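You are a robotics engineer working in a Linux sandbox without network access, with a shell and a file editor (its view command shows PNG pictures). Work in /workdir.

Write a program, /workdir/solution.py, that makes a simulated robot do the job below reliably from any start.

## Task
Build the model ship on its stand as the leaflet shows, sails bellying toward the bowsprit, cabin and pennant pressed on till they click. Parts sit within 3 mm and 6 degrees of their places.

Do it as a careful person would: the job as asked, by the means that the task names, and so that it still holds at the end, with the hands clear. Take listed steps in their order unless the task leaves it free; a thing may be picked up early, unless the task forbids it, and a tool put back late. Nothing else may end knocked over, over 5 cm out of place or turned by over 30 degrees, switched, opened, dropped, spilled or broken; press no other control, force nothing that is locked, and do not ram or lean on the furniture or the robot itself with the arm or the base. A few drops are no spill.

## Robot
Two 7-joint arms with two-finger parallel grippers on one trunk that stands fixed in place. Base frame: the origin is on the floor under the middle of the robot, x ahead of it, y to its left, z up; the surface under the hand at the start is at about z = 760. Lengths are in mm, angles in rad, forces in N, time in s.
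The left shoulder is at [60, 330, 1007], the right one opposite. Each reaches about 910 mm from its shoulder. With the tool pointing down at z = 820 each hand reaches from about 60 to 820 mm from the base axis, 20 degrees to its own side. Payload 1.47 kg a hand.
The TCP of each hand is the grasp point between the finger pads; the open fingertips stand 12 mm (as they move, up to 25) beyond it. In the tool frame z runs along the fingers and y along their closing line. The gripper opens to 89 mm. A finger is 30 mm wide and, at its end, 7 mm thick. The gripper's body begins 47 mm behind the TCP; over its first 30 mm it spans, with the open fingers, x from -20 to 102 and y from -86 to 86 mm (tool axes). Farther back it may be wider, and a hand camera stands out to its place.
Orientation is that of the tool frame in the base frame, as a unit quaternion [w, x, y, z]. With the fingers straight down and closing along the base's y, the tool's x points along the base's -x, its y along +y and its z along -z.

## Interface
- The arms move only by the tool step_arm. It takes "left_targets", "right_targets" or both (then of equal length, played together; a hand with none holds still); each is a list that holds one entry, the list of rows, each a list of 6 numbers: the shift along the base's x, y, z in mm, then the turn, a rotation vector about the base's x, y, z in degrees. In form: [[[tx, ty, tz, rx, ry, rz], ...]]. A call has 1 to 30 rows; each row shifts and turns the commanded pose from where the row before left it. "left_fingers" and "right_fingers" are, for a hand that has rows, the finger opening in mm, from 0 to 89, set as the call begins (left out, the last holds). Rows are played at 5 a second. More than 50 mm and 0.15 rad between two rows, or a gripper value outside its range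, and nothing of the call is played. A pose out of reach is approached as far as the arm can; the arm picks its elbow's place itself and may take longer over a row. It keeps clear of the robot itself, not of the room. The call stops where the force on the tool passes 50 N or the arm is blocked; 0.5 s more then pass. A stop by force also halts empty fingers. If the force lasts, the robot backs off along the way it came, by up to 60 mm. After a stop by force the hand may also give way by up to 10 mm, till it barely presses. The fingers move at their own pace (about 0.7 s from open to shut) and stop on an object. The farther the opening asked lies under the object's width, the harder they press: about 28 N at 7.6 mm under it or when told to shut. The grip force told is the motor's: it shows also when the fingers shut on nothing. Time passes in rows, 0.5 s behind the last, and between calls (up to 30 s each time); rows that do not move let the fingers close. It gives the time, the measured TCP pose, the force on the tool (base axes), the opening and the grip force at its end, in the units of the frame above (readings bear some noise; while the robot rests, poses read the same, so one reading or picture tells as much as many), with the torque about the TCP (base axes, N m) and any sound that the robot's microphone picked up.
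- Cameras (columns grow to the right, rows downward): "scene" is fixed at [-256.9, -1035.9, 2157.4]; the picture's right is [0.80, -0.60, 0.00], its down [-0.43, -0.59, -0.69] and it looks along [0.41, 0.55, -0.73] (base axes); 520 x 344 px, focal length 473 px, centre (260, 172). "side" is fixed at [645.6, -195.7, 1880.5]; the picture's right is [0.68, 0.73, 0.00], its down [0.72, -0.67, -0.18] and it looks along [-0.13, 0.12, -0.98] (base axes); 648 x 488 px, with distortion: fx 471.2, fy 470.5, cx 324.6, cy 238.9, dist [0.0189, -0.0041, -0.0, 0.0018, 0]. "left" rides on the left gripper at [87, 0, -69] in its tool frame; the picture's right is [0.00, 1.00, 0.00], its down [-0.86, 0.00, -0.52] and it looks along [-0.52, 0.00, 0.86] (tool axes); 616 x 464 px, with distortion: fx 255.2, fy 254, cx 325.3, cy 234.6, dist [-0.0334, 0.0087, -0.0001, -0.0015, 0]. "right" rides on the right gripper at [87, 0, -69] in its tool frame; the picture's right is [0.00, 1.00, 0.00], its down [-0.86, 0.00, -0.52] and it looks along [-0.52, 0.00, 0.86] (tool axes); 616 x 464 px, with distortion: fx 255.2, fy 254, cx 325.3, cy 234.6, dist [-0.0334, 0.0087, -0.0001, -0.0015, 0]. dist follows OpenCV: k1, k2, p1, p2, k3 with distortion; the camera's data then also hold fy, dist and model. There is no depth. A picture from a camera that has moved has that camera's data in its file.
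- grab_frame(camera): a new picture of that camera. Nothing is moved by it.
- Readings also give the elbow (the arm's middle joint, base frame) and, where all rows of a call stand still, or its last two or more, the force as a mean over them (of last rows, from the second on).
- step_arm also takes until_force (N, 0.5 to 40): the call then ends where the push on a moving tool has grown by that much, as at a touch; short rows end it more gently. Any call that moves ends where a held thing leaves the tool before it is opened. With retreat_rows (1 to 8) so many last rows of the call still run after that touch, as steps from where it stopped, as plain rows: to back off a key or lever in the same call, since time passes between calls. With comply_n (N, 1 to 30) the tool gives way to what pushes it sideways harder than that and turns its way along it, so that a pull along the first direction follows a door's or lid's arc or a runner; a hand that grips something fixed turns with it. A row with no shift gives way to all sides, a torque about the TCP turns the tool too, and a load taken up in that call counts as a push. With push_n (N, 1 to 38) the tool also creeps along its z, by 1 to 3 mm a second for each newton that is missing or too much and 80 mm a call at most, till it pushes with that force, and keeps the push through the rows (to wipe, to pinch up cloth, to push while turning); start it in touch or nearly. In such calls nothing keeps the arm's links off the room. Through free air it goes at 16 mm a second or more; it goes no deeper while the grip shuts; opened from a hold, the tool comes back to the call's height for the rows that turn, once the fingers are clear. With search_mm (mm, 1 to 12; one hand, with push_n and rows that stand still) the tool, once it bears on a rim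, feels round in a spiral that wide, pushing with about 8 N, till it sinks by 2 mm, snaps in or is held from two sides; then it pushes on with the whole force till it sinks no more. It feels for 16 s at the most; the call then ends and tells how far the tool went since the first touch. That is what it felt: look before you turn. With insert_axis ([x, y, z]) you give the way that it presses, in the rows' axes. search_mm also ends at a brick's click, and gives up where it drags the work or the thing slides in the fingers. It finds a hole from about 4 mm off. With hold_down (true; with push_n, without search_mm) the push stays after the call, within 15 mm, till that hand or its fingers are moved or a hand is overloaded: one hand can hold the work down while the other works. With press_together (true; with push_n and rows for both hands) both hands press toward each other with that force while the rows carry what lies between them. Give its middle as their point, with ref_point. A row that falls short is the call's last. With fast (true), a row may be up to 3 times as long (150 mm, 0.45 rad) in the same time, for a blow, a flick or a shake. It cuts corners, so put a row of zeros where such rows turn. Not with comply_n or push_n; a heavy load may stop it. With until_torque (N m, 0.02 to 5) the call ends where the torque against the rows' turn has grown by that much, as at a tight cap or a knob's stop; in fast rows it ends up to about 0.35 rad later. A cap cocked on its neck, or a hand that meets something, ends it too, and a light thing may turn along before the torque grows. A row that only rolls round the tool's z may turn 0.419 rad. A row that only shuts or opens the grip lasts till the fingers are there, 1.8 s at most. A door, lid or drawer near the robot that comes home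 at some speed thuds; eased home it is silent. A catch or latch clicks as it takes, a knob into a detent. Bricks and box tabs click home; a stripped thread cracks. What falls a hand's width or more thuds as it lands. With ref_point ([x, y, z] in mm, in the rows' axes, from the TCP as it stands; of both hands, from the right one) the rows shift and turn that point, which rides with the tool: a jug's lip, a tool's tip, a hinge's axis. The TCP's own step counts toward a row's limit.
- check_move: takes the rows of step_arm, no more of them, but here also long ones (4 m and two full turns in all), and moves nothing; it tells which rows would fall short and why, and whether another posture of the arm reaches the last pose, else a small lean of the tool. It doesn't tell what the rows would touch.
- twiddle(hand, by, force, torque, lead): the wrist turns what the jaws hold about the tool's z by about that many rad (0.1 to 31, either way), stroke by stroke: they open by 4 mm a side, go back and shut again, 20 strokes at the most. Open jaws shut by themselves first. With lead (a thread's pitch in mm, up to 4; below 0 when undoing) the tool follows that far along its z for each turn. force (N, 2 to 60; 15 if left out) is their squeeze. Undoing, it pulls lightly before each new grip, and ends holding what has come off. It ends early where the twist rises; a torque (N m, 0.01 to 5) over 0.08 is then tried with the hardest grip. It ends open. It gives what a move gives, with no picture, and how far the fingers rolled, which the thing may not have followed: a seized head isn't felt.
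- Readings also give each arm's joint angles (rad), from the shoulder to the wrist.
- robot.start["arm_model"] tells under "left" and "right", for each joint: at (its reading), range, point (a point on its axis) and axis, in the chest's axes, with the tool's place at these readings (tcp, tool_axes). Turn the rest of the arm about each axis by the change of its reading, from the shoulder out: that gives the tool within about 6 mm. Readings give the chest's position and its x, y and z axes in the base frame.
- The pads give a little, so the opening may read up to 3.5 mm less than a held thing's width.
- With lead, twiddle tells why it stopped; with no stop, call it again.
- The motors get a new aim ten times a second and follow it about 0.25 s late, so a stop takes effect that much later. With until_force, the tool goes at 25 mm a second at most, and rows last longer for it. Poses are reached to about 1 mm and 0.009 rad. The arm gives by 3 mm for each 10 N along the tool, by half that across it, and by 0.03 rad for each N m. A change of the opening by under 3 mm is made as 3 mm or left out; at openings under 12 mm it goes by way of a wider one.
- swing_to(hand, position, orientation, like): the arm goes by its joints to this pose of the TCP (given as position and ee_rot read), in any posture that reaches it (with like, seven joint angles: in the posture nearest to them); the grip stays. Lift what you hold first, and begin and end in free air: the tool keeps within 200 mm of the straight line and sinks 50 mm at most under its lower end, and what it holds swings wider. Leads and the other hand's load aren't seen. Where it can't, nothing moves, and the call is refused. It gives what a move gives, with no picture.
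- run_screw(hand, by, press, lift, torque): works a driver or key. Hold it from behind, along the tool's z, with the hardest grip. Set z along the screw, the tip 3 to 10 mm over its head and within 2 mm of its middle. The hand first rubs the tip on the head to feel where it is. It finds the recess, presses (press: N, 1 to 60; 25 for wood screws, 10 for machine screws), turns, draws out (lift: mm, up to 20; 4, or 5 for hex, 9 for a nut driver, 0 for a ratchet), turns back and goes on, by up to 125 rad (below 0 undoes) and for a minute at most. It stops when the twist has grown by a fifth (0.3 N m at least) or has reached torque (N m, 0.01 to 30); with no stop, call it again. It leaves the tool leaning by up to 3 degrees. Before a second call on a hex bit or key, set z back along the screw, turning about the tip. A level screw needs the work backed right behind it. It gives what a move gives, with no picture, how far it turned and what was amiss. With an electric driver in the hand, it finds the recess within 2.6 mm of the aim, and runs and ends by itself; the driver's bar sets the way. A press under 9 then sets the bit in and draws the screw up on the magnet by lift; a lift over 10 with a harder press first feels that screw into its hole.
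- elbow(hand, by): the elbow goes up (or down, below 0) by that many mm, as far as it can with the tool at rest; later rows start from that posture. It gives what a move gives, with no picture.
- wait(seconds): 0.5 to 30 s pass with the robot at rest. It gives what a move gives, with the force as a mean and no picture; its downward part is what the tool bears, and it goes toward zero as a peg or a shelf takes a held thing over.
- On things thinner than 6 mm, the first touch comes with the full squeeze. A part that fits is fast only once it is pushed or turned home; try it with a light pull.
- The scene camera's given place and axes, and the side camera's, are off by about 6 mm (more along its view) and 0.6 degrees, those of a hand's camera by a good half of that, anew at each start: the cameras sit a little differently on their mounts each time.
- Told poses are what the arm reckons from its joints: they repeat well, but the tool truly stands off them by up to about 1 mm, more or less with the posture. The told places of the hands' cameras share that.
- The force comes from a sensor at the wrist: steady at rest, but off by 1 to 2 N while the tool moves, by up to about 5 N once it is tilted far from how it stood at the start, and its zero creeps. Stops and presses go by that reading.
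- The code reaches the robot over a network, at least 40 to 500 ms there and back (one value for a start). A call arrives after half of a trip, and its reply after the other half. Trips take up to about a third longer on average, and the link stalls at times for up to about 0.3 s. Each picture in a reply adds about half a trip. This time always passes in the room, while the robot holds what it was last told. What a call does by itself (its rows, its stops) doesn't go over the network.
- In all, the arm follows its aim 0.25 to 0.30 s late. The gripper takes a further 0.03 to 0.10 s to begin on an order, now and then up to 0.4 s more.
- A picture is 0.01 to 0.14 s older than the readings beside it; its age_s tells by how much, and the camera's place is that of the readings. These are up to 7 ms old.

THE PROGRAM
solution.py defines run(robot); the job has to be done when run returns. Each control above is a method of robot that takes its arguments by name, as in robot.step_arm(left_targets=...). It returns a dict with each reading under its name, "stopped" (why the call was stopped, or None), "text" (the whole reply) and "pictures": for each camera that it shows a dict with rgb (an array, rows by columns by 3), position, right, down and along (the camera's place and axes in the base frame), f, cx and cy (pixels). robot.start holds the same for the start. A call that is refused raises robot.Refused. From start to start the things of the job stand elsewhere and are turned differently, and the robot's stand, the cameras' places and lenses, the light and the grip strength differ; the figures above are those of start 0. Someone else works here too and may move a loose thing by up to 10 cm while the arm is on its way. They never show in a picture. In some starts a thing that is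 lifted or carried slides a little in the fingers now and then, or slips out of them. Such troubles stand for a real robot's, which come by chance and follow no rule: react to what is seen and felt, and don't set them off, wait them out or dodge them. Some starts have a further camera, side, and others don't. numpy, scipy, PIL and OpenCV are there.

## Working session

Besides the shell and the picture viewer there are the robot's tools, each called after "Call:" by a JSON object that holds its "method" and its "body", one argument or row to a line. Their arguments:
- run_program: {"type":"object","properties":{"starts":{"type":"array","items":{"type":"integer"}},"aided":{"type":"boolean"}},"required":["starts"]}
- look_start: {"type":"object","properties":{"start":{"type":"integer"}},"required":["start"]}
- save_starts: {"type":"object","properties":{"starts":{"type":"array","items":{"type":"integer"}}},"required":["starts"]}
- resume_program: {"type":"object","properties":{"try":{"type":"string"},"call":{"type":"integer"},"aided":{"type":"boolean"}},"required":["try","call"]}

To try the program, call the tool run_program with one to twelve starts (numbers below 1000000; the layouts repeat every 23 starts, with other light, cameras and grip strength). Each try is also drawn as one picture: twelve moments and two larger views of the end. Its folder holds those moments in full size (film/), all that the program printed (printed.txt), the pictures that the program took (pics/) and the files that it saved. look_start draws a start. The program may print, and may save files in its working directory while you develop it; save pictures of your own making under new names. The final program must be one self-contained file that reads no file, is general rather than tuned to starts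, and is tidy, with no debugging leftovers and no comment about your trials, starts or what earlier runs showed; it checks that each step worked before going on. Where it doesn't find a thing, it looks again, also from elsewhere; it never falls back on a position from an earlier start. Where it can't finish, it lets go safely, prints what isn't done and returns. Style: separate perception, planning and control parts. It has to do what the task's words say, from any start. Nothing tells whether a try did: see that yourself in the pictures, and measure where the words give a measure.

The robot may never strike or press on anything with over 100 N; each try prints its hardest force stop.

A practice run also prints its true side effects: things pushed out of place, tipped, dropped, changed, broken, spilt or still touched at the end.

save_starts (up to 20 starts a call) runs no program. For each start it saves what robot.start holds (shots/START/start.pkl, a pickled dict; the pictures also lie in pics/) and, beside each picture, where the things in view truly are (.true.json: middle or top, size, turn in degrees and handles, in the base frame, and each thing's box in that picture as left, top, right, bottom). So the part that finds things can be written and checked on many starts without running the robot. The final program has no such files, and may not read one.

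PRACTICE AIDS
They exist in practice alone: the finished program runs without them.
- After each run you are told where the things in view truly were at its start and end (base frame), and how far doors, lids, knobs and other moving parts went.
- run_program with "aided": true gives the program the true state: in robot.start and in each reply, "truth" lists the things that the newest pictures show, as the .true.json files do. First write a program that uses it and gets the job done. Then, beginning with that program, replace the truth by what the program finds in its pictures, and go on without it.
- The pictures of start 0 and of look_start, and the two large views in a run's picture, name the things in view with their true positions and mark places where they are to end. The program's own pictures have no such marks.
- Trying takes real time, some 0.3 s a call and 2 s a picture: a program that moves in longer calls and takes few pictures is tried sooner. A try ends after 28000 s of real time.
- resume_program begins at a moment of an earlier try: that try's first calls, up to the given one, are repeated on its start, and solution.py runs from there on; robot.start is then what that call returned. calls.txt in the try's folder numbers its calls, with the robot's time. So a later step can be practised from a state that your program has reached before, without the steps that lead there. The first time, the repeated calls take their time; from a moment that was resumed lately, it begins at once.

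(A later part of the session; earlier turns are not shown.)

```bash
cd /workdir && sed -n 1,330p src/d_planning.py
```

```text
# ======================================================================================
# Planning
# ======================================================================================

DOWN = turn(Y, 180)
SIDES = {"left": 1, "right": -1}
OTHER = {"left": "right", "right": "left"}
LEVERS = np.array([700, 700, 500, 500, 300, 400, 120])
BACK_OFF = 65.0
LIFT = 45.0
HOVER = 28.0
FREE_AIR = 24.0
MARGIN = 20.0


class Setback(Exception):
    """Something did not go as planned."""


class Arm:
    """An arm's kinematics, for many postures at once."""

    def __init__(self, start, hand):
        model = start["arm_model"][hand]
        chest = pose_of(np.transpose(start["chest axes"]), start["chest position"])
        self.zero = np.array(model["at"])
        self.low, self.high = np.transpose(model["range"]) + [[0.12], [-0.12]]
        self.low[3], self.high[3] = 0.55, 2.6
        self.points = carry(chest, model["point"])
        self.axes = unit(np.array(model["axis"]) @ chest[:3, :3].T)
        self.tool = chest @ pose_of(np.transpose(model["tool_axes"]), model["tcp"])
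        self.parked = self.postures(shift(400, SIDES[hand] * 560, 1120) @ DOWN)[0][0]

    def forward(self, joints):
        """The tool's poses, and the points and directions of the joints' axes."""
        angles = np.atleast_2d(joints) - self.zero
        link = np.tile(np.eye(4), (len(angles), 1, 1))
        points, axes = np.empty((2, len(angles), 7, 3))
        for index, (point, axis) in enumerate(zip(self.points, self.axes)):
            points[:, index], axes[:, index] = link[:, :3, :3] @ point + link[:, :3, 3], link[:, :3, :3] @ axis
            cross, angle = np.cross(np.eye(3), axis), angles[:, index, None, None]
            link[:, :3, :3] = link[:, :3, :3] @ (np.eye(3) + np.sin(angle) * cross + (1 - np.cos(angle)) * cross @ cross)
            link[:, :3, 3] = points[:, index] - link[:, :3, :3] @ point
        return link @ self.tool, points, axes

    def tool_at(self, joints):
        return self.forward(joints)[0][0]

    def strain(self, joints):
        """How awkward postures are, and how that changes with each joint."""
        weights = np.array([0.15, 0.05, 0.5, 0, 0.05, 0, 0])
        over = np.maximum(joints - self.high + 0.45, 0) + np.minimum(joints - self.low - 0.45, 0)
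        return (weights * joints ** 2 + 8 * over ** 2).sum(-1), weights * joints + 8 * over

    def solve(self, tools, joints, rounds=26, ease=0.2):
        """Postures near the given ones that put the tool at these poses, and whether they do."""
        tools, joints = np.reshape(tools, (-1, 4, 4)), np.array(joints, float, ndmin=2)
        for left in range(rounds, -1, -1):
            reached, points, axes = self.forward(joints)
            spin = Rotation.from_matrix(tools[:, :3, :3] @ reached[:, :3, :3].transpose(0, 2, 1)).as_rotvec()
            error = np.c_[(tools - reached)[:, :3, 3] / 300, spin]
            if not left:
                return joints, np.abs(error).max(1) < 0.003
            effect = np.concatenate([np.cross(axes, reached[:, None, :3, 3] - points) / 300, axes], 2)
            relief = -self.strain(joints)[1] * (ease if left > 6 else 0)
            system = effect.transpose(0, 2, 1) @ effect + np.eye(6) * (0.003 if left > 6 else 1e-4)
            missing = error - np.einsum("nj,njk->nk", relief, effect)
            step = relief + (effect @ np.linalg.solve(system, missing[..., None]))[..., 0]
            joints = joints + step * np.minimum(1, 0.5 / (np.abs(step).max(1, keepdims=True) + 1e-9))
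            if ease and left > 12:
                joints[:, 6] = (joints[:, 6] + np.pi) % (2 * np.pi) - np.pi
                joints[:, :6] = joints[:, :6].clip(self.low[:6], self.high[:6])
            else:
                joints = joints.clip(self.low, self.high)

    def postures(self, tools):
        """For each pose of the tool the easiest posture and its strain, which is endless out of reach."""
        tools = np.reshape(tools, (-1, 4, 4))
        wrists = carry(shift(*-self.points[0]), tools[:, :3, 3] - 200 * tools[:, :3, 2])
        seeds = np.tile([0, 0.3, 0, 1.5, 0, 1.2, 0], (3, len(tools), 1))
        seeds[..., 0] = np.arctan2(wrists[:, 1], wrists[:, 0]) * np.sign(self.axes[0, 2])
        seeds[..., 4] = np.array([0, -1.2, 1.2])[:, None]
        seeds, tools = seeds.reshape(-1, 7), np.tile(tools, (3, 1, 1))
        tool_axes = self.forward(seeds)[0][:, :3, :2]
        roll = np.einsum("nij,ni->jn", tool_axes, tools[:, :3, 0])
        seeds[:, 6] = np.arctan2(roll[1], roll[0]) * np.sign(self.axes[6] @ self.tool[:3, 2])
        joints, reached = self.solve(tools, seeds)
        strains = np.where(reached, self.strain(joints)[0], np.inf).reshape(3, -1)
        return joints.reshape(3, -1, 7)[strains.argmin(0), np.arange(strains.shape[1])], strains.min(0)

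    def follows(self, joints, tool):
        """Whether the arm gets from a posture to a nearby pose of the tool without a large change."""
        end, reached = self.solve(tool, joints, rounds=8, ease=0)
        return reached[0] and np.abs(end - joints).max() < 1.0

    def bones(self, joints):
        """The ends of the rods that stand for the arm's links."""
        return self.forward(joints)[1][0, [1, 2, 3, 4, 6]]


def gap(one, other, limit):
    """How far apart two bodies in the room are, as far as that is under the limit."""
    relative = inverse(one.pose) @ other.pose
    if np.linalg.norm(carry(relative, other.shape.centre) - one.shape.centre) > one.shape.radius + other.shape.radius + limit:
        return limit
    limit = one.shape.nearest(carry(relative, other.shape.wire), limit)
    return limit if limit <= 0 else other.shape.nearest(carry(inverse(relative), one.shape.wire), limit)


def clearance(bodies, obstacles, limit):
    for body, other in itertools.product(bodies, obstacles):
        limit = gap(body, other, limit)
        if limit <= 0:
            break
    return limit


def backed(tool, distance):
    return tool @ shift(z=-distance)


def raised(pose, height):
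    return shift(z=height) @ pose


@dataclass(eq=False)
class Grasp:
    """The tool's pose in a part's frame. A firm grasp suits putting the part on."""
    pose: np.ndarray
    width: float
    opening: float
    cost: float
    firm: bool

    def approach(self, part_pose, distances=(0, 20, 40, BACK_OFF)):
        """The open gripper on its way to the part."""
        return [Body(gripper(self.opening), backed(part_pose @ self.pose, distance)) for distance in distances]

    def suits(self, name):
        """Whether the gripper meets the part with its pads alone, and only where it is meant to."""
        part = Body(SOLIDS[name], np.eye(4))
        return (clearance(self.approach(part.pose, (0, 25)), [part], 2) > 0.8
                and gap(Body(gripper(self.width + 3), self.pose), part, 2) > 0.3)


@dataclass
class Pinch:
    """A place where a part can be gripped.

    The fingers close along a line through the point, and come from the way, pitched about that line
    by so many degrees at most. Their tips pass the point by depth. Where the part is round, both
    directions may be spun about its upright axis.
    """
    point: tuple
    closing: np.ndarray
    way: np.ndarray
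    width: float
    depth: float
    pitch: float
    cost: float = 0.0
    firm: bool = False
    spare: float = 14.0
    round: bool = False

    def grasp(self, spin, pitch, side, offset, depth):
        """The grasp with the point off the pads' middle by offset, toward their leading corner."""
        closing, way = carry(turn(Z, spin), [self.closing, self.way])
        along = carry(turn(closing, pitch), way)
        axes = np.c_[np.cross(side * closing, along), side * closing, along]
        place = self.point + axes @ (offset * (-1 if axes[:, 0] @ way > 0 else 1), 0, depth - fingertip(self.width))
        cost = self.cost + 0.06 * abs(offset) + 0.3 * (self.depth - depth) + 0.8 * min(abs(pitch) / 45, 1.5) ** 2
        return Grasp(pose_of(axes, place), self.width, min(self.width + self.spare, OPEN), cost, self.firm and abs(pitch) <= 55)

    def usual_grasps(self):
        pitches = {sign * pitch for pitch in (0, 15, 30, 45, 60, 90, 120, 150, 180) for sign in (1, -1) if pitch <= self.pitch}
        for spin, pitch, side in itertools.product(range(0, 180, 30) if self.round else (0,), sorted(pitches), (1, -1)):
            yield from (self.grasp(spin, pitch, side, offset, self.depth) for offset in ((0, 8) if pitch else (0,)))

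    def random_grasp(self, pose, random):
        """Any grasp here; on a round part that lies, the closing line is about level."""
        spin = random.uniform(0, 180) * self.round
        if self.round and lean(pose) > 40:
            spin = np.degrees(np.arctan2(pose[2, 1], pose[2, 0]) - np.arctan2(*self.closing[1::-1])) + random.normal(90, 3)
        return self.grasp(spin, random.uniform(-1, 1) * self.pitch, random.choice((1, -1)), random.uniform(-11, 11.5),
                          random.uniform(0.55, 1) * self.depth)


def pinches_of(name):
    if name == "stand":
        yield Pinch((0, 0, 10), Y, -Z, 84, 6, 30, firm=True)
        yield Pinch((0, 0, 9), Z, Y, 18.6, 25, 180, 3)
    elif name == "hull":
        for x in (-10, -70, 50):
            yield Pinch((x, 0, 37), Y, -Z, 55, 16, 180, abs(x + 10) / 30, firm=x == -10, spare=18)
            yield Pinch((x + 30, 0, 22), Z, Y, 44.5, 8, 180, 2 + abs(x + 10) / 30, spare=24)
    elif name == "cabin":
        for closing, width in ((Y, 44.7), (X, 47.1)):
            yield Pinch((0, 0, 21), closing, -Z, width, 13, 180, firm=True, spare=18)
            yield Pinch((0, 0, 4), closing, Z, width - 3, 5, 45, 2, spare=18)
        for way in (X, Y, -X, -Y):
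            yield Pinch(13 * (Z - way), Z, way, 25.9, 5, 45, 2)
    elif name == "bowsprit":
        spar = unit(np.array([0.92, 0, 0.38]))
        yield Pinch((1, 0, 10), Y, -Z, 17.7, 6.5, 180, firm=True)
        yield Pinch((-4, 0, 8), Z, Y, 16.5, 5, 180, 2)
        yield Pinch((42, 0, 22.3), Y, -spar, 4.4, 5, 180, 3)
        yield Pinch((42, 0, 22.3), np.cross(spar, Y), -spar, 4.4, 5, 180, 3)
    elif name == "pennant":
        yield Pinch((0, 0, 7.5), Y, -Z, 14.8, 5.5, 180, firm=True, spare=12, round=True)
        yield Pinch((0, 0, 3), Y, Z, 14.8, 5, 45, 1, spare=12, round=True)
        yield Pinch((0, 0, 30), Y, -Z, 3.2, 7, 180, 2.5, firm=True, spare=12)
    else:
        for depth, pitch, cost in ((10, 15, 0), (7.5, 120, 0.2)):
            yield Pinch((0, 0, MAST_HEIGHTS[name] - 9), Y, -Z, 16, depth, pitch, cost, firm=True, spare=12, round=True)
        for way in [carry(turn(Z, BRACE + roll), X) for roll in range(0, 360, 15)]:
            yield Pinch((0, 0, 20.5), np.cross(Z, way), way, 7.6, 9, 0, spare=22)
        for closing in (X, Y):
            yield Pinch((0, 0, -10), closing, Z, 10.1, 8, 120, 2)
        yield Pinch((0, 0, 1.4), Y, Z, 24.1, 6, 120, 3, round=True)
        for yard, _, _ in SAILS[name][:2]:
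            yield Pinch((0, 0, yard - 21), carry(turn(Z, BRACE), Y), carry(turn(Z, BRACE), X), 7.2, 3, 0, 3.5)


@lru_cache(maxsize=None)
def grasps_of(name):
    return [grasp for pinch in pinches_of(name) for grasp in pinch.usual_grasps() if grasp.suits(name)]


def layings_of(name):
    """The attitudes in which a part can be laid down, with their drawbacks."""
    if name in MAST_HOLES:
        return [(turn(Y, pitch) @ turn(Z, spin - BRACE), abs(pitch - 90) / 5 + spin / 90) for pitch in (90, 68) for spin in (0, 180)]
    tumbled = [face for face in FACES[1:] if np.ptp(carry(face, SHAPES[name].corners)[:, 2]) < 62]
    return [(UPRIGHT, 0)] + [(face, 3) for face in tumbled]


def goals_of(name, goal):
    return [goal, goal @ turn(Z, 180)] if name == "cabin" else [goal]


def ship_up_to(name, berth):
    """The poses of the parts before this one on a ship at the berth, and this part's own."""
    poses = {"stand": berth}
    for other in ORDER[1:ORDER.index(name) + 1]:
        poses[other] = poses[BASES[other]] @ SEATS[other]
    return poses, poses.pop(name)


def pokes(point):
    """Poses of the shut gripper in which its lowest corner is just over a point."""
    tips = gripper(0).corners
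    for spin, pitch, roll in itertools.product(range(0, 360, 45), (0, 15, 30, 45), (0, -20, 20)):
        attitude = turn(Z, spin) @ turn(Y, pitch) @ turn(X, roll) @ DOWN
        for tool in (attitude, attitude @ turn(Z, 180)) if pitch else (attitude,):
            corners = carry(tool, tips)
            touching = corners[corners[:, 2] < corners[:, 2].min() + 0.5].mean(0)
            yield Grasp(shift(*point + 2 * Z - touching) @ tool, 0, 0, pitch / 45 + abs(roll) / 20, False)


@dataclass
class Option:
    """A way for a hand to have a part that is at a given pose."""
    hand: str
    grasp: Grasp
    joints: np.ndarray
    cost: float


@dataclass
class Meeting:
    """A handover: the giver's tool pose and posture, and how the other hand takes the part."""
    tool: np.ndarray
    joints: np.ndarray
    taking: Option


@dataclass
class Plan:
    """How to fetch a part: by which picking, and with which handover if it needs one."""
    cost: float = np.inf
    picking: Option = None
    meeting: Meeting = None


class Planner:
    """Chooses grasps, places and paths from what the scene holds and where the arms are."""

    def __init__(self, start, scene, rig):
        self.arms = {hand: Arm(start, hand) for hand in HANDS}
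        self.scene, self.rig = scene, rig
        self.random, self.tried = np.random.default_rng(0), []

    # ---- clearances

    def obstacles(self, *but):
        return self.scene.fixtures + self.scene.resting(*but)

    def hand_bodies(self, hand, tool, *but):
        """A hand as it is now, with its load, at a pose of the tool."""
        loads = [Body(body.shape, tool @ body.pose) for body in self.scene.others(*but) if body.hand == hand]
        return [Body(gripper(self.rig.opening(hand)), tool)] + loads

    def links(self, hand, joints):
        bones = self.arms[hand].bones(joints)
        column = rod(bones[0] - 400 * Z, bones[0] + 70 * Z, 95)
        return Body(obstacle(column, *[rod(start, end, 55) for start, end in zip(bones, bones[1:])]), np.eye(4))

    def surroundings(self, hand, *but):
        """All that a hand must keep clear of: the room, and the other arm with its load."""
        other = OTHER[hand]
        return self.obstacles(*but) + self.hand_bodies(other, self.rig.tool(other), *but) + [self.links(other, self.rig.joints(other))]

    def arm_clearance(self, hand, joints, obstacles, limit):
        bones = self.arms[hand].bones(joints)
        spots = np.linspace(bones[:-1], bones[1:], 7).reshape(-1, 3)
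        return min(body.shape.nearest(carry(inverse(body.pose), spots), limit + 55) for body in obstacles) - 55

    def room_at(self, hand, joints, obstacles, limit):
        """How much room a hand, its load and its arm have in a posture. The load is kept back from the table's edge."""
        bodies = self.hand_bodies(hand, self.arms[hand].tool_at(joints))
        for load in bodies[1:]:
            limit = min(limit, max(carry(load.pose, load.shape.centre)[0] - self.scene.front - 15, 5))
        return clearance(bodies, obstacles, self.arm_clearance(hand, joints, obstacles, limit))

    def can_slide(self, hand, tool, margin):
        """Whether a hand can go straight to a nearby pose, with a margin or no less room than it has."""
        start, obstacles = self.rig.tool(hand), self.surroundings(hand)
        rooms = [clearance(self.hand_bodies(hand, blend(start, tool, share)), obstacles, margin)
```

```bash
cd /workdir && sed -n 331,640p src/d_planning.py
```

```text
                 for share in np.linspace(0, 1, 6)]
        return min(rooms) >= min(margin, rooms[0] - 0.5) and self.arms[hand].follows(self.rig.joints(hand), tool)

    # ---- paths

    def way_out(self, hand, joints):
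        """A posture in free air from which the tool can go straight to where it is in this posture."""
        arm, obstacles = self.arms[hand], self.surroundings(hand)
        tool, room = arm.tool_at(joints), self.room_at(hand, joints, obstacles, FREE_AIR)
        if room >= FREE_AIR:
            return joints
        ways = [Z, -tool[:3, 2]] + [unit(carry(turn(Z, angle), X) + rise * Z) for rise in (1, 0.1) for angle in range(0, 360, 30)]
        best = (room, joints)
        for way in ways:
            posture, least = joints, room
            for distance in range(10, 140, 10):
                (posture,), (reached,) = arm.solve(shift(*way * distance) @ tool, posture, rounds=3, ease=0)
                ahead = self.room_at(hand, posture, obstacles, FREE_AIR)
                least = min(least, ahead)
                if not reached or least < min(room - 1, 10):
                    break
                merit = ahead + (least - room) - distance / 50 + 10 * (ahead >= FREE_AIR)
                best = max(best, (merit, posture), key=lambda pair: pair[0])
                if ahead >= FREE_AIR:
                    break
        return best[1]

    def waypoints(self, hand, start, goal):
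        """Random postures about the way between two postures, ever farther from it."""
        arm, random = self.arms[hand], self.random
        for spread in (1, 1.5, 2, 2, 3, 3, 3, 4, 4, 4):
            seeds = start + (goal - start) * random.uniform(-0.3, 1.3, (50, 1)).clip(0, 1)
            tools = arm.forward(seeds)[0]
            tools[:, :3, 3] += random.uniform((-45, -45, -5), (45, 45, 80), (len(seeds), 3)) * spread
            tools[:, :3, :3] = Rotation.from_rotvec(random.normal(size=(len(seeds), 3)) * 0.12 * spread).as_matrix() @ tools[:, :3, :3]
            yield from arm.solve(tools, seeds, rounds=12, ease=0)[0]

    def path(self, hand, goal):
        """Postures to pass on the way to a posture, such that the joints can go straight between them."""
        start, obstacles = self.rig.joints(hand), self.surroundings(hand)
        ends = [(end, self.room_at(hand, end, obstacles, MARGIN)) for end in (start, goal)]
        if ends[1][1] <= 0:
            raise Setback("there is no room for the hand where it should go")

        def progress(one, other):
            """The share of the straight way between two postures that is free."""
            length, along, free = np.abs(other - one) @ LEVERS + 1, 0.0, 0.0
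            while free < length:
                joints = one + (other - one) * along / length
                room = self.room_at(hand, joints, obstacles, 70)
                if room < min([MARGIN] + [least - 2 + 0.06 * np.abs(joints - end) @ LEVERS for end, least in ends]):
                    break
                free, along = along, min(along + max(room, 12), length)
            return free / length

        def grow(tree, target):
            """Extends a tree of routes toward a posture; gives the new route and whether it gets there."""
            route = min(tree, key=lambda route: np.linalg.norm((route[-1] - target) * LEVERS))
            share = progress(route[-1], target)
            if share > 0.1:
                tree.append(route := route + [route[-1] + (target - route[-1]) * (1 if share == 1 else 0.8 * share)])
            return route, share == 1

        trees, routes = ([[start]], [[goal]]), []
        for index, waypoint in enumerate(itertools.chain([goal], self.waypoints(hand, start, goal))):
            one, _ = grow(trees[index % 2], waypoint)
            other, met = grow(trees[1 - index % 2], one[-1])
            if met:
                route, short = (one + other[-2::-1])[::-1 if index % 2 else 1], [0]
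                while short[-1] < len(route) - 1:
                    short.append(next(far for far in range(len(route) - 1, short[-1], -1)
                                      if far == short[-1] + 1 or progress(route[short[-1]], route[far]) == 1))
                routes.append(np.array(route)[short])
                if len(short) == 2 or len(routes) > 5:
                    break
        if not routes:
            raise Setback("there is no free path")
        return min(routes, key=lambda route: (np.abs(np.diff(route, axis=0)) @ LEVERS + 60).sum())[1:]

    def parking(self, hand):
        """A posture out of the other arm's way."""
        x = self.scene.front + 110 if self.scene.load(hand) else 400
        tools = [shift(x, SIDES[hand] * y, z) @ turn(Z, yaw) @ DOWN for yaw in (0, 180, 90, -90)
                 for y, z in ((480, 1060), (560, 1120))]
        joints, strains = self.arms[hand].postures(tools)
        costs = strains + 0.3 * np.abs(joints - self.rig.joints(hand)).sum(1)
        return joints[min(range(len(tools)), key=lambda i: (self.room_at(hand, joints[i], self.obstacles(), 30) < 30, costs[i]))]

    def vantage(self, hand, point, distance, taken=(), slopes=(45, 60, 75)):
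        """A posture from which a free hand's camera sees a point, from another side than the taken views."""
        seat, obstacles = self.rig.cameras[hand].seat, self.surroundings(hand)
        tilt = np.degrees(np.arcsin(seat[2, 2]))
        tools = np.array([shift(*point) @ turn(Z, yaw) @ turn(Y, slope - tilt - 8) @ DOWN @ pose_of(place=-carry(seat, way))
                          for yaw in np.arange(0, 360, 30) + self.random.uniform(0, 30) for slope in slopes
                          for way in [carry(turn(X, 8), distance * Z)]])
        joints, costs = self.arms[hand].postures(tools)
        eyes = tools[:, :3] @ seat[:, 3]
        costs += 0.1 * np.abs(joints - self.rig.joints(hand)).sum(1) + self.random.uniform(0, 0.3, len(costs))
        for view in taken:
            costs += 8 * np.maximum(unit(eyes - point) @ unit(view.eye()[:3, 3] - point) - 0.7, 0) / 0.3
        for index in np.argsort(costs)[:np.isfinite(costs).sum()]:
            if self.room_at(hand, joints[index], obstacles, 25) >= 25:
                return joints[index]
        return None

    # ---- grasps

    @staticmethod
    def from_above(pose, grasps):
        """The grasps that come down on a part at this pose, and stay over the table."""
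        tools = [pose @ grasp.pose for grasp in grasps]
        return [grasp for grasp, tool in zip(grasps, tools)
                if tool[2, 2] < -0.3 and carry(tool, gripper(grasp.opening).corners)[:, 2].min() > TABLE + 1]

    def options(self, pose, grasps, obstacles, height, hands=HANDS):
        """The ways to have a part at a pose, and to take it from there or set it there from a height."""
        grasps = self.from_above(pose, grasps)
        if not grasps:
            return []
        tools = np.array([pose @ grasp.pose for grasp in grasps])
        rooms, found = {}, []
        for hand in hands:
            arm, parked = self.arms[hand], self.links(OTHER[hand], self.arms[OTHER[hand]].parked)
            joints, strains = arm.postures(tools)
            for other_tools in (backed(tools, BACK_OFF), raised(tools, height)):
                others, reached = arm.solve(other_tools, joints, rounds=8, ease=0)
                strains = np.where(reached, np.maximum(strains, arm.strain(others)[0]), np.inf)
            for index in np.flatnonzero(strains < 4):
                grasp, tool = grasps[index], tools[index]
                if index not in rooms:
                    shut = [Body(gripper(grasp.width + 2), raised(tool, up)) for up in np.linspace(0, height, 4)]
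                    rooms[index] = clearance(grasp.approach(pose) + shut, obstacles, 10)
                if (rooms[index] > 0.8 and clearance(grasp.approach(pose, (0, BACK_OFF)), [parked], MARGIN) >= MARGIN
                        and self.arm_clearance(hand, joints[index], obstacles + [parked], MARGIN) >= MARGIN):
                    tried = sum(np.less(gap_between(tool, other), (15, 25)).all() for other in self.tried)
                    cost = grasp.cost + strains[index] + 2 * (1 + tool[2, 2]) + 0.15 * (10 - rooms[index]) + 4 * tried
                    found.append(Option(hand, grasp, joints[index], cost))
        return sorted(found, key=lambda option: option.cost)

    def mountings(self, name, goal, grasps, hands=HANDS):
        return self.options(goal, [grasp for grasp in grasps if grasp.firm], self.obstacles(name), DEPTHS[name] + HOVER, hands)

    def pickings(self, name, tries=0):
        """The ways to pick a part up with its usual grasps, and with so many random ones."""
        pose, pinches = self.scene.parts[name].pose, list(pinches_of(name))
        extra = self.from_above(pose, [pinches[index % len(pinches)].random_grasp(pose, self.random) for index in range(tries)])
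        return self.options(pose, grasps_of(name) + [grasp for grasp in extra if grasp.suits(name)], self.obstacles(name), LIFT)

    def pokings(self, hand, name, point):
        """The ways for a hand to press on a point of a part, well clear of the other arm."""
        pose, obstacles = self.scene.parts[name].pose, self.surroundings(hand)
        options = self.options(pose, list(pokes(np.array(point))), obstacles, 30, [hand])
        return sorted(options, key=lambda option: option.cost - 0.1 * clearance(option.grasp.approach(pose), obstacles[-3:], 30))

    def fetching(self, name, goal, efforts=(0, 3000)):
        """The best plan to bring a resting part to its goal."""
        plans = [Plan()]
        for tries in efforts:
            pickings = self.pickings(name, tries)
            plans += [Plan(picking.cost + mounting.cost, picking) for end in goals_of(name, goal)
                      for mounting in self.mountings(name, end, dict.fromkeys(picking.grasp for picking in pickings))
                      for picking in pickings if picking.grasp is mounting.grasp and picking.hand == mounting.hand]
            if not any(plan.cost < 5 for plan in plans):
                plans.append(self.handover(name, goal, pickings))
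            if any(plan.cost < 7 for plan in plans):
                break
        return min(plans, key=lambda plan: plan.cost)

    def handover(self, name, goal, holdings):
        """The plan with the best of the holdings from which the other hand can take the part to its goal."""
        mountings = self.mountings(name, goal, grasps_of(name))
        pairs = [(holding, mounting) for holding in holdings for mounting in mountings
                 if holding.hand != mounting.hand and holding.grasp.pose[:3, 2] @ mounting.grasp.pose[:3, 2] < 0.6]
        tries = 0
        for holding, mounting in sorted(pairs, key=lambda pair: pair[0].cost + pair[1].cost)[:3000]:
            giver, taker = holding.grasp.approach(np.eye(4)), mounting.grasp.approach(np.eye(4))
            if clearance(giver[:1], taker, 4) < 4 or clearance(giver[1:], taker[:1], 4) < 4:
                continue
            if meeting := self.meeting(name, holding, mounting, goal):
                return Plan(holding.cost + mounting.cost + 3, holding, meeting)
            if (tries := tries + 1) > 8:
                break
        return Plan()

    def meeting(self, name, giving, taking, goal):
        """Where two hands can both have a part, low over the table."""
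        ways = [option.grasp.pose[:3, 2] for option in (giving, taking)]
        toward = unit(ways[0] - ways[1]) * -SIDES[giving.hand]
        up = unit(-ways[0] - ways[1] + 0.01 * giving.grasp.pose[:3, 0])
        up = unit(up - (up @ toward) * toward)
        level = pose_of(np.array([np.cross(toward, up), toward, up])) @ shift(*-SHAPES[name].centre)
        random, front = self.random, self.scene.front
        middle = self.scene.centre
        poses = np.array([shift(*random.uniform((front + 70, middle - 330, 850), (self.scene.back - 60, middle + 330, 990)))
                          @ turn(Z, random.normal() * 25) @ turn(Y, random.uniform(-50, 10)) @ turn(X, random.normal() * 15) @ level
                          for _ in range(400)])
        (giver_joints, giver_strains), (taker_joints, taker_strains) = (
            self.arms[option.hand].postures(poses @ option.grasp.pose) for option in (giving, taking))
        middles = poses[:, :3] @ np.r_[SHAPES[name].centre, 1]
        over_ship = np.linalg.norm((middles - self.scene.parts["stand"].pose[:3, 3])[:, :2] / (150, 260), axis=1) < 1
        near_edge = np.maximum(front + 130 - middles[:, 0], 0) / 40
        ends = self.arms[giving.hand].tool_at(giving.joints), goal
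        travel = sum(np.linalg.norm((middles - end[:3, 3])[:, :2], axis=1) for end in ends)
        costs = giver_strains + taker_strains + (middles[:, 2] - TABLE) / 60 + near_edge + 3 * over_ship + travel / 250
        obstacles = self.obstacles(name)
        for index in np.argsort(costs)[:min(80, np.isfinite(costs).sum())]:
            pose = poses[index]
            hands = [option.grasp.approach(pose, (0, 1.3 * BACK_OFF)) for option in (giving, taking)]
            if (clearance(hands[0] + hands[1] + [Body(SHAPES[name], pose)], obstacles, 30) >= 30
                    and self.arm_clearance(giving.hand, giver_joints[index], obstacles + hands[1], 30) >= 30
                    and self.arm_clearance(taking.hand, taker_joints[index],
                                           obstacles + hands[0] + [self.links(giving.hand, giver_joints[index])], 30) >= 30
                    and self.arms[giving.hand].follows(giver_joints[index], hands[0][1].pose)
                    and self.arms[taking.hand].follows(taker_joints[index], hands[1][1].pose)):
                return Meeting(pose @ giving.grasp.pose, giver_joints[index], replace(taking, joints=taker_joints[index]))
        return None

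    # ---- places

    def covers(self, name):
        """The loose parts that lie on a part."""
        part = self.scene.parts[name]

        def caught(lower, upper):
            return -sum(gap(Body(lower.shape, raised(lower.pose, height)), upper, 2) for height in (10, 16, 24, 34, LIFT))

        return [other for other in self.scene.loose(name)
                if caught(part, self.scene.parts[other]) > max(caught(self.scene.parts[other], part), -8)]

    def intruders(self, berth):
        """The loose parts that lie in the room that the ship needs."""
        return [name for name in self.scene.loose("stand") if gap(Body(SHIP_ROOM, berth), self.scene.parts[name], 3) < 3]

    def cornered(self, berth):
        """The loose parts that the growing ship would keep the hands from."""
        def effort(name, tries):
            return min([option.cost for option in self.pickings(name, tries)], default=np.inf)

        found = []
        for name in self.scene.loose("stand"):
            with self.scene.supposing(ship_up_to(name, berth)[0]):
                later = effort(name, 0)
                later = effort(name, 3000) if later > 6 else later
            if later > 6 and effort(name, 3000) < later - 3:
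                found.append(name)
        return found

    def berth(self):
        """A pose for the stand between the boards, where both arms reach the ship and parts lie clear of it."""
        poses = np.array([shift(x, y, TABLE) @ turn(Z, -90) for x in self.scene.front + np.arange(60, 180, 20)
                          for y in self.scene.centre + np.arange(-60, 61, 10)])
        tops = [raised(poses, 310) @ turn(Z, yaw) @ turn(X, pitch) @ DOWN for yaw, pitch in ((0, 15), (180, -15))]
        strains = [np.minimum(*(self.arms[hand].postures(top)[1] for top in tops)).clip(0, 4) for hand in HANDS]
        fits = np.array([clearance([Body(SHAPES["stand"], pose)], self.scene.fixtures[1:], 8) for pose in poses])
        room = np.array([clearance([Body(SHIP_ROOM, pose)], self.scene.resting("stand"), 50) for pose in poses])
        return poses[np.argmin(strains[0] + 0.5 * strains[1] + 0.04 * (50 - room) + 20 * (room < 5) + 20 * (8 - fits))]

    def laybys(self, name, held, berth):
        """The easiest ways for a hand to lay a part down as it has it: their costs, options and poses."""
        shape, scene, random, ways = SHAPES[name], self.scene, self.random, []
        room = Body(SHIP_ROOM, berth)
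        obstacles = scene.fixtures[3:] + scene.resting(name) + [room] * (name != "stand")
        region = (scene.front + 5, scene.centre - 550), (scene.back, scene.centre + 520)
        for attitude, drawback in layings_of(name):
            if not self.from_above(raised(attitude, 2 * TABLE), [held.grasp]):
                continue
            poses = np.array([shift(*random.uniform(*region)) @ turn(Z, random.uniform(-180, 180)) @ attitude for _ in range(600)])
            points = shape.corners @ poses[:, :3, :3].transpose(0, 2, 1) + poses[:, None, :3, 3]
            grounds = scene.ground(points)
            poses[:, 2, 3] += grounds.max(1) - points[..., 2].min(1)
            strains = self.arms[held.hand].postures(poses @ held.grasp.pose)[1]
            costs = drawback + 2 * (np.ptp(grounds, axis=1) > 0) - np.minimum(points[..., 0].min(1) - scene.front, 50) / 25
            for index in np.flatnonzero((strains < 2) & within(points, region).all(1))[:50]:
                body = Body(shape, poses[index])
                if (near := clearance([body], obstacles, 40)) > 5:
                    cost = costs[index] - near / 20 - clearance([body], obstacles[-1:], 100) / 50
                    ways += [(cost + option.cost, option, body.pose)
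                             for option in self.options(body.pose, [held.grasp], self.obstacles(name), HOVER, [held.hand])]
        return sorted(ways, key=lambda way: way[0])[:6]

    def layby(self, name, held, berth):
        """How and where to lay a part down, so that it can be fetched from there when it is due."""
        before, goal = ship_up_to(name, berth)

        def total(way):
            with self.scene.supposing({**before, name: way[2]}):
                return way[0] + min(self.fetching(name, goal, [0]).cost, 50)

        ways = self.laybys(name, held, berth)
        if not ways:
            raise Setback(f"there is no spot for the {name}")
        return min(ways, key=total)[1:]

    def relay(self, name, berth):
        """A picking after which a part can be laid down elsewhere."""
        for picking in self.pickings(name, 3000)[:8]:
            if self.laybys(name, picking, berth):
                return picking
        raise Setback(f"there is no way to move the {name}")


SHIP_ROOM = obstacle(box(100, 42, (0, 20)), box(18, 72, (0, 60)), box((-125, 150), 45, (30, 300)))
```

```bash
cd /workdir && sed -n 1,260p src/f_job.py
```

```text
SURVEY = {"left": ((470, 110, 1020), (610, 110, 1000), (610, 340, 1000), (470, 340, 1020)),
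          "right": ((470, -130, 1020), (610, -130, 1000), (610, -420, 1000), (470, -420, 1020))}
ASIDE = (420, -380, 1040)
SHUT = 1.2
DECK_GRIP = (28, 0, DECK)
FEELERS = 2.2 * np.array([(0, 0), (0, 0), (0, 1), (0, -1), (1, 0), (-1, 0), (1, 1), (-1, -1), (1, -1), (-1, 1)])


class Worker:
    """The skills of the two hands: moving about, looking, taking, putting down and pressing."""

    def __init__(self, robot):
        self.rig, self.scene = Rig(robot), Scene()
        self.planner = Planner(robot.start, self.scene, self.rig)
        self.grasps = {}

    # ---- moving about

    def go(self, hand, joints):
        """Takes an arm to a posture along a free path, in short swings."""
        arm = self.planner.arms[hand]
        entry = self.planner.way_out(hand, joints)
        self.rig.slide(hand, arm.tool_at(self.planner.way_out(hand, self.rig.joints(hand))), 15, near=3)
        for via in self.planner.path(hand, entry):
            start = self.rig.joints(hand)
            hops = int(np.abs((via - start) / ([0.9] * 6 + [2.0])).max()) + 1
            for posture in np.linspace(start, via, hops + 1)[1:]:
                self.rig.swing(hand, arm.tool_at(posture), posture)
        self.rig.slide(hand, arm.tool_at(joints), 15, near=3)
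        self.check_load(hand)

    def go_to(self, hand, tool, like):
        """Takes a hand to a pose, in a posture like the given one."""
        self.go(hand, self.planner.arms[hand].solve(tool, like, rounds=10, ease=0)[0][0])

    def park(self, hand):
        joints = self.planner.parking(hand)
        if np.abs(joints - self.rig.joints(hand)).max() > 0.2:
            self.go(hand, joints)

    def open_wide(self, hand):
        """Opens empty fingers out of the camera's view, if there is room."""
        wide = Body(gripper(OPEN), self.rig.tool(hand))
        if self.rig.opening(hand) < OPEN - 2 and clearance([wide], self.planner.surroundings(hand), 5) >= 5:
            self.rig.fingers(hand, OPEN)

    def check_load(self, hand):
        name = self.scene.load(hand)
        if name and self.rig.opening(hand) < SHUT:
            self.scene.lose(name, carry(self.rig.tool(hand), self.scene.middle(name)))
            raise Setback(f"the {name} slipped out of the hand")

    def free_hands(self):
        return [hand for hand in HANDS if not self.scene.load(hand)]

    # ---- looking

    def survey(self):
        """Looks over the table with both hands, learns their cameras, and finds the things."""
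        views = []
        self.rig.line("right", shift(*ASIDE) @ DOWN, 45)
        for hand in HANDS:
            own = []
            for place in SURVEY[hand]:
                self.rig.line(hand, shift(*place) @ DOWN, 45)
                own.append(self.rig.view(hand))
            self.rig.aims[hand] = self.rig.tool(hand)
            self.rig.cameras[hand].balance(own)
            calibrate_on_fingers(self.rig.cameras[hand], own)
            views += own
        for name in self.scene.survey(views):
            with suppress(Setback):
                self.find(name)

    def glances(self, hand, aside=40):
        """Views from beside where a hand is, as far as there is room, and last one from there."""
        here, views = self.rig.aims[hand], []
        for tool in (here @ shift(y=aside), here @ shift(y=-aside), here @ shift(x=aside), backed(here, aside)):
            if len(views) < 2 and self.planner.can_slide(hand, tool, 10):
                self.rig.slide(hand, tool)
                views.append(self.rig.view(hand))
        self.rig.slide(hand, here)
        return views + [self.rig.view(hand)]

    def look_at(self, point, distance, count):
        """Views of a point from different sides, by the free hand that is nearer to it."""
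        views = []
        for hand in sorted(self.free_hands(), key=lambda hand: -SIDES[hand] * point[1])[:1]:
            if not self.scene.load(OTHER[hand]):
                self.park(OTHER[hand])
            for _ in range(count):
                self.open_wide(hand)
                joints = self.planner.vantage(hand, point, distance, views)
                if joints is not None:
                    self.go(hand, joints)
                    views.append(self.rig.view(hand))
        return views

    def spot(self, name, views, region):
        """Searches views for a part, and looks closely at the best guess unless it is sure. Tells whether it is found."""
        guess = self.scene.sight(name, views, region)
        if not guess.body or self.scene.accept(name, guess, SURE):
            return bool(guess.body)
        middle = carry(guess.body.pose, guess.body.shape.centre)
        views = self.look_at(middle, 150 + guess.body.shape.radius, 4)
        with self.scene.supposing({name: guess.body.pose}):
            sighting = self.scene.sight(name, views)
        return self.scene.accept(name, sighting)

    def find(self, name):
        """Looks for a part round where it was and, failing that, all over the table."""
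        x, y, _ = self.scene.middle(name)
        place = np.array([np.clip(x, self.scene.front + 30, self.scene.back), y, BOARD + 20])
        views = self.look_at(place, 290, 3)
        if self.spot(name, views, around(place, 220)):
            return
        middle = (self.scene.front + self.scene.back) / 2
        for y in self.scene.centre + np.arange(-540, 541, 180):
            views += self.look_at(np.array([middle, y, BOARD]), 300, 2)
        if not self.spot(name, views, WHOLE_TABLE):
            raise Setback(f"the {name} is nowhere to be seen")

    def find_ship(self):
        """Looks at the ship from several sides; gives the views."""
        ship = self.scene.ship()
        views = self.look_at(carry(ship.pose, ship.shape.centre), 290, 3)
        if not self.scene.locate_ship(views):
            raise Setback("the ship is not where it was")
        return views

    # ---- taking and putting down

    def take(self, name, option):
        """Takes a part, from where it lies or from the other hand, unless a close look calls for a new plan."""
        hand, grasp, giver = option.hand, option.grasp, self.scene.parts[name].hand

        def part_pose():
            pose = self.scene.parts[name].pose
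            return self.rig.tool(giver) @ pose if giver else pose

        planned = part_pose() @ grasp.pose
        self.planner.tried.append(planned)
        self.rig.fingers(hand, grasp.opening)
        self.go_to(hand, backed(planned, BACK_OFF), option.joints)
        self.open_wide(hand)
        views = self.glances(hand)
        if giver:
            self.check_load(giver)
            self.scene.track(name, views)
        elif self.scene.locate(name, views):
            self.scene.review(name, views)
        else:
            self.scene.lose(name)
            raise Setback(f"the {name} is not where it was")
        tool = part_pose() @ grasp.pose
        if np.greater(gap_between(planned, tool), (12, 15)).any():
            self.planner.tried.pop()
            return
        if clearance(grasp.approach(part_pose()), self.planner.surroundings(hand, name), 1) < 0:
            return
        self.grip(name, hand, grasp, tool)
        if giver:
            self.let_go(giver, self.grasps[name])
        else:
            self.rig.slide(hand, raised(tool, LIFT), 8)
        self.grasps[name] = replace(grasp, width=self.rig.opening(hand))
        self.check_load(hand)
        self.scene.track(name, [self.rig.view(hand)])

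    def grip(self, name, hand, grasp, tool):
        """Feels its way to the tool's pose and shuts the fingers on the part there."""
        self.rig.fingers(hand, grasp.opening)
        self.rig.slide(hand, backed(tool, BACK_OFF))
        arrived = self.rig.touch(hand, tool, 4, 2.5) < 3
        if arrived:
            self.rig.fingers(hand, 0)
        if not arrived or abs(self.rig.opening(hand) - grasp.width) > min(3.5, grasp.width - SHUT):
            self.let_go(hand, grasp)
            raise Setback(f"the fingers did not get hold of the {name}")
        self.scene.parts[name] = Body(SHAPES[name], inverse(self.rig.tool(hand)) @ tool @ inverse(grasp.pose), hand)

    def let_go(self, hand, grasp):
        self.rig.fingers(hand, grasp.opening)
        self.rig.slide(hand, backed(self.rig.tool(hand), BACK_OFF), 10)

    def release(self, name):
        """Leaves a held part where it is."""
        hand, pose = self.scene.parts[name].hand, self.scene.parts[name].pose
        self.rig.slide(hand, self.rig.tool(hand))
        self.scene.parts[name] = Body(SHAPES[name], self.rig.tool(hand) @ pose)
        self.let_go(hand, self.grasps[name])

    def holding(self, name):
        part = self.scene.parts[name]
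        return Option(part.hand, replace(self.grasps[name], pose=inverse(part.pose)), self.rig.joints(part.hand), 0.0)

    def set_down(self, name, option, pose):
        """Sets a held part down at a pose, and looks how it has come to lie."""
        hand = option.hand
        self.go_to(hand, raised(pose, HOVER) @ option.grasp.pose, option.joints)
        self.scene.track(name, [self.rig.view(hand)])
        tool = pose @ inverse(self.scene.parts[name].pose)
        self.rig.slide(hand, raised(tool, 12))
        self.rig.touch(hand, raised(tool, -10), 6 if name == "stand" else 2.5, 1.0)
        self.release(name)
        self.open_wide(hand)
        if not self.scene.locate(name, self.glances(hand)):
            self.scene.lose(name)
            raise Setback(f"the {name} is not where it was put")

    # ---- fitting and pressing

    def over_seat(self, name, height):
        """The tool's pose that has a held part so high over its seat."""
        return raised(self.scene.seat(name), height) @ inverse(self.scene.parts[name].pose)

    def line_up(self, name, option):
        """Brings a held part just over its seat, unless a close look calls for a new plan."""
        hand, depth = option.hand, DEPTHS[name]
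        for last in (False, True):
            planned = self.over_seat(name, depth + HOVER)
            self.go_to(hand, planned, option.joints)
            views = self.glances(hand, 55 if name == "hull" else 35)
            self.scene.track(name, views[-1:])
            if self.scene.locate_ship(views) or last:
                break
            self.park(hand)
            self.find_ship()
            self.park(OTHER[hand])
        self.scene.align(name, views)
        if np.greater(gap_between(planned, self.over_seat(name, depth + HOVER)), (12, 10)).any():
            return False
        self.rig.slide(hand, self.over_seat(name, depth + 8))
        self.scene.align(name, views[:-1] + [self.rig.view(hand)])
        return True

    def insert(self, name):
        """Lowers a held part onto its seat, feeling round for it if need be; tells whether it went in.

        A camera tells least along its line of sight. So if the part meets the rim higher or lower
        than expected, the aim is moved along that line.
        """
        hand, depth, aim = self.scene.parts[name].hand, DEPTHS[name], self.over_seat(name, 0)
        sight = (self.scene.seat(name) - raised(aim, depth) @ self.rig.cameras[hand].seat)[:3, 3]
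        for index, offset in enumerate(FEELERS):
            seated = shift(*offset) @ aim
            self.rig.slide(hand, raised(seated, depth + 5))
            for force in (4, 7):
                self.rig.touch(hand, raised(seated, -6), force, 0.8)
                height = self.rig.tool(hand)[2, 3] - seated[2, 3]
                if abs(height) < (2.5 if force < 7 else 0.5 * depth):
                    return True
            self.rig.slide(hand, raised(seated, max(height, depth) + 5), 8)
            if not index:
                aim = shift(*np.clip(sight / sight[2] * (height - depth), -3, 3)) @ aim
        self.rig.slide(hand, self.over_seat(name, depth + HOVER), 10)
        return False
```

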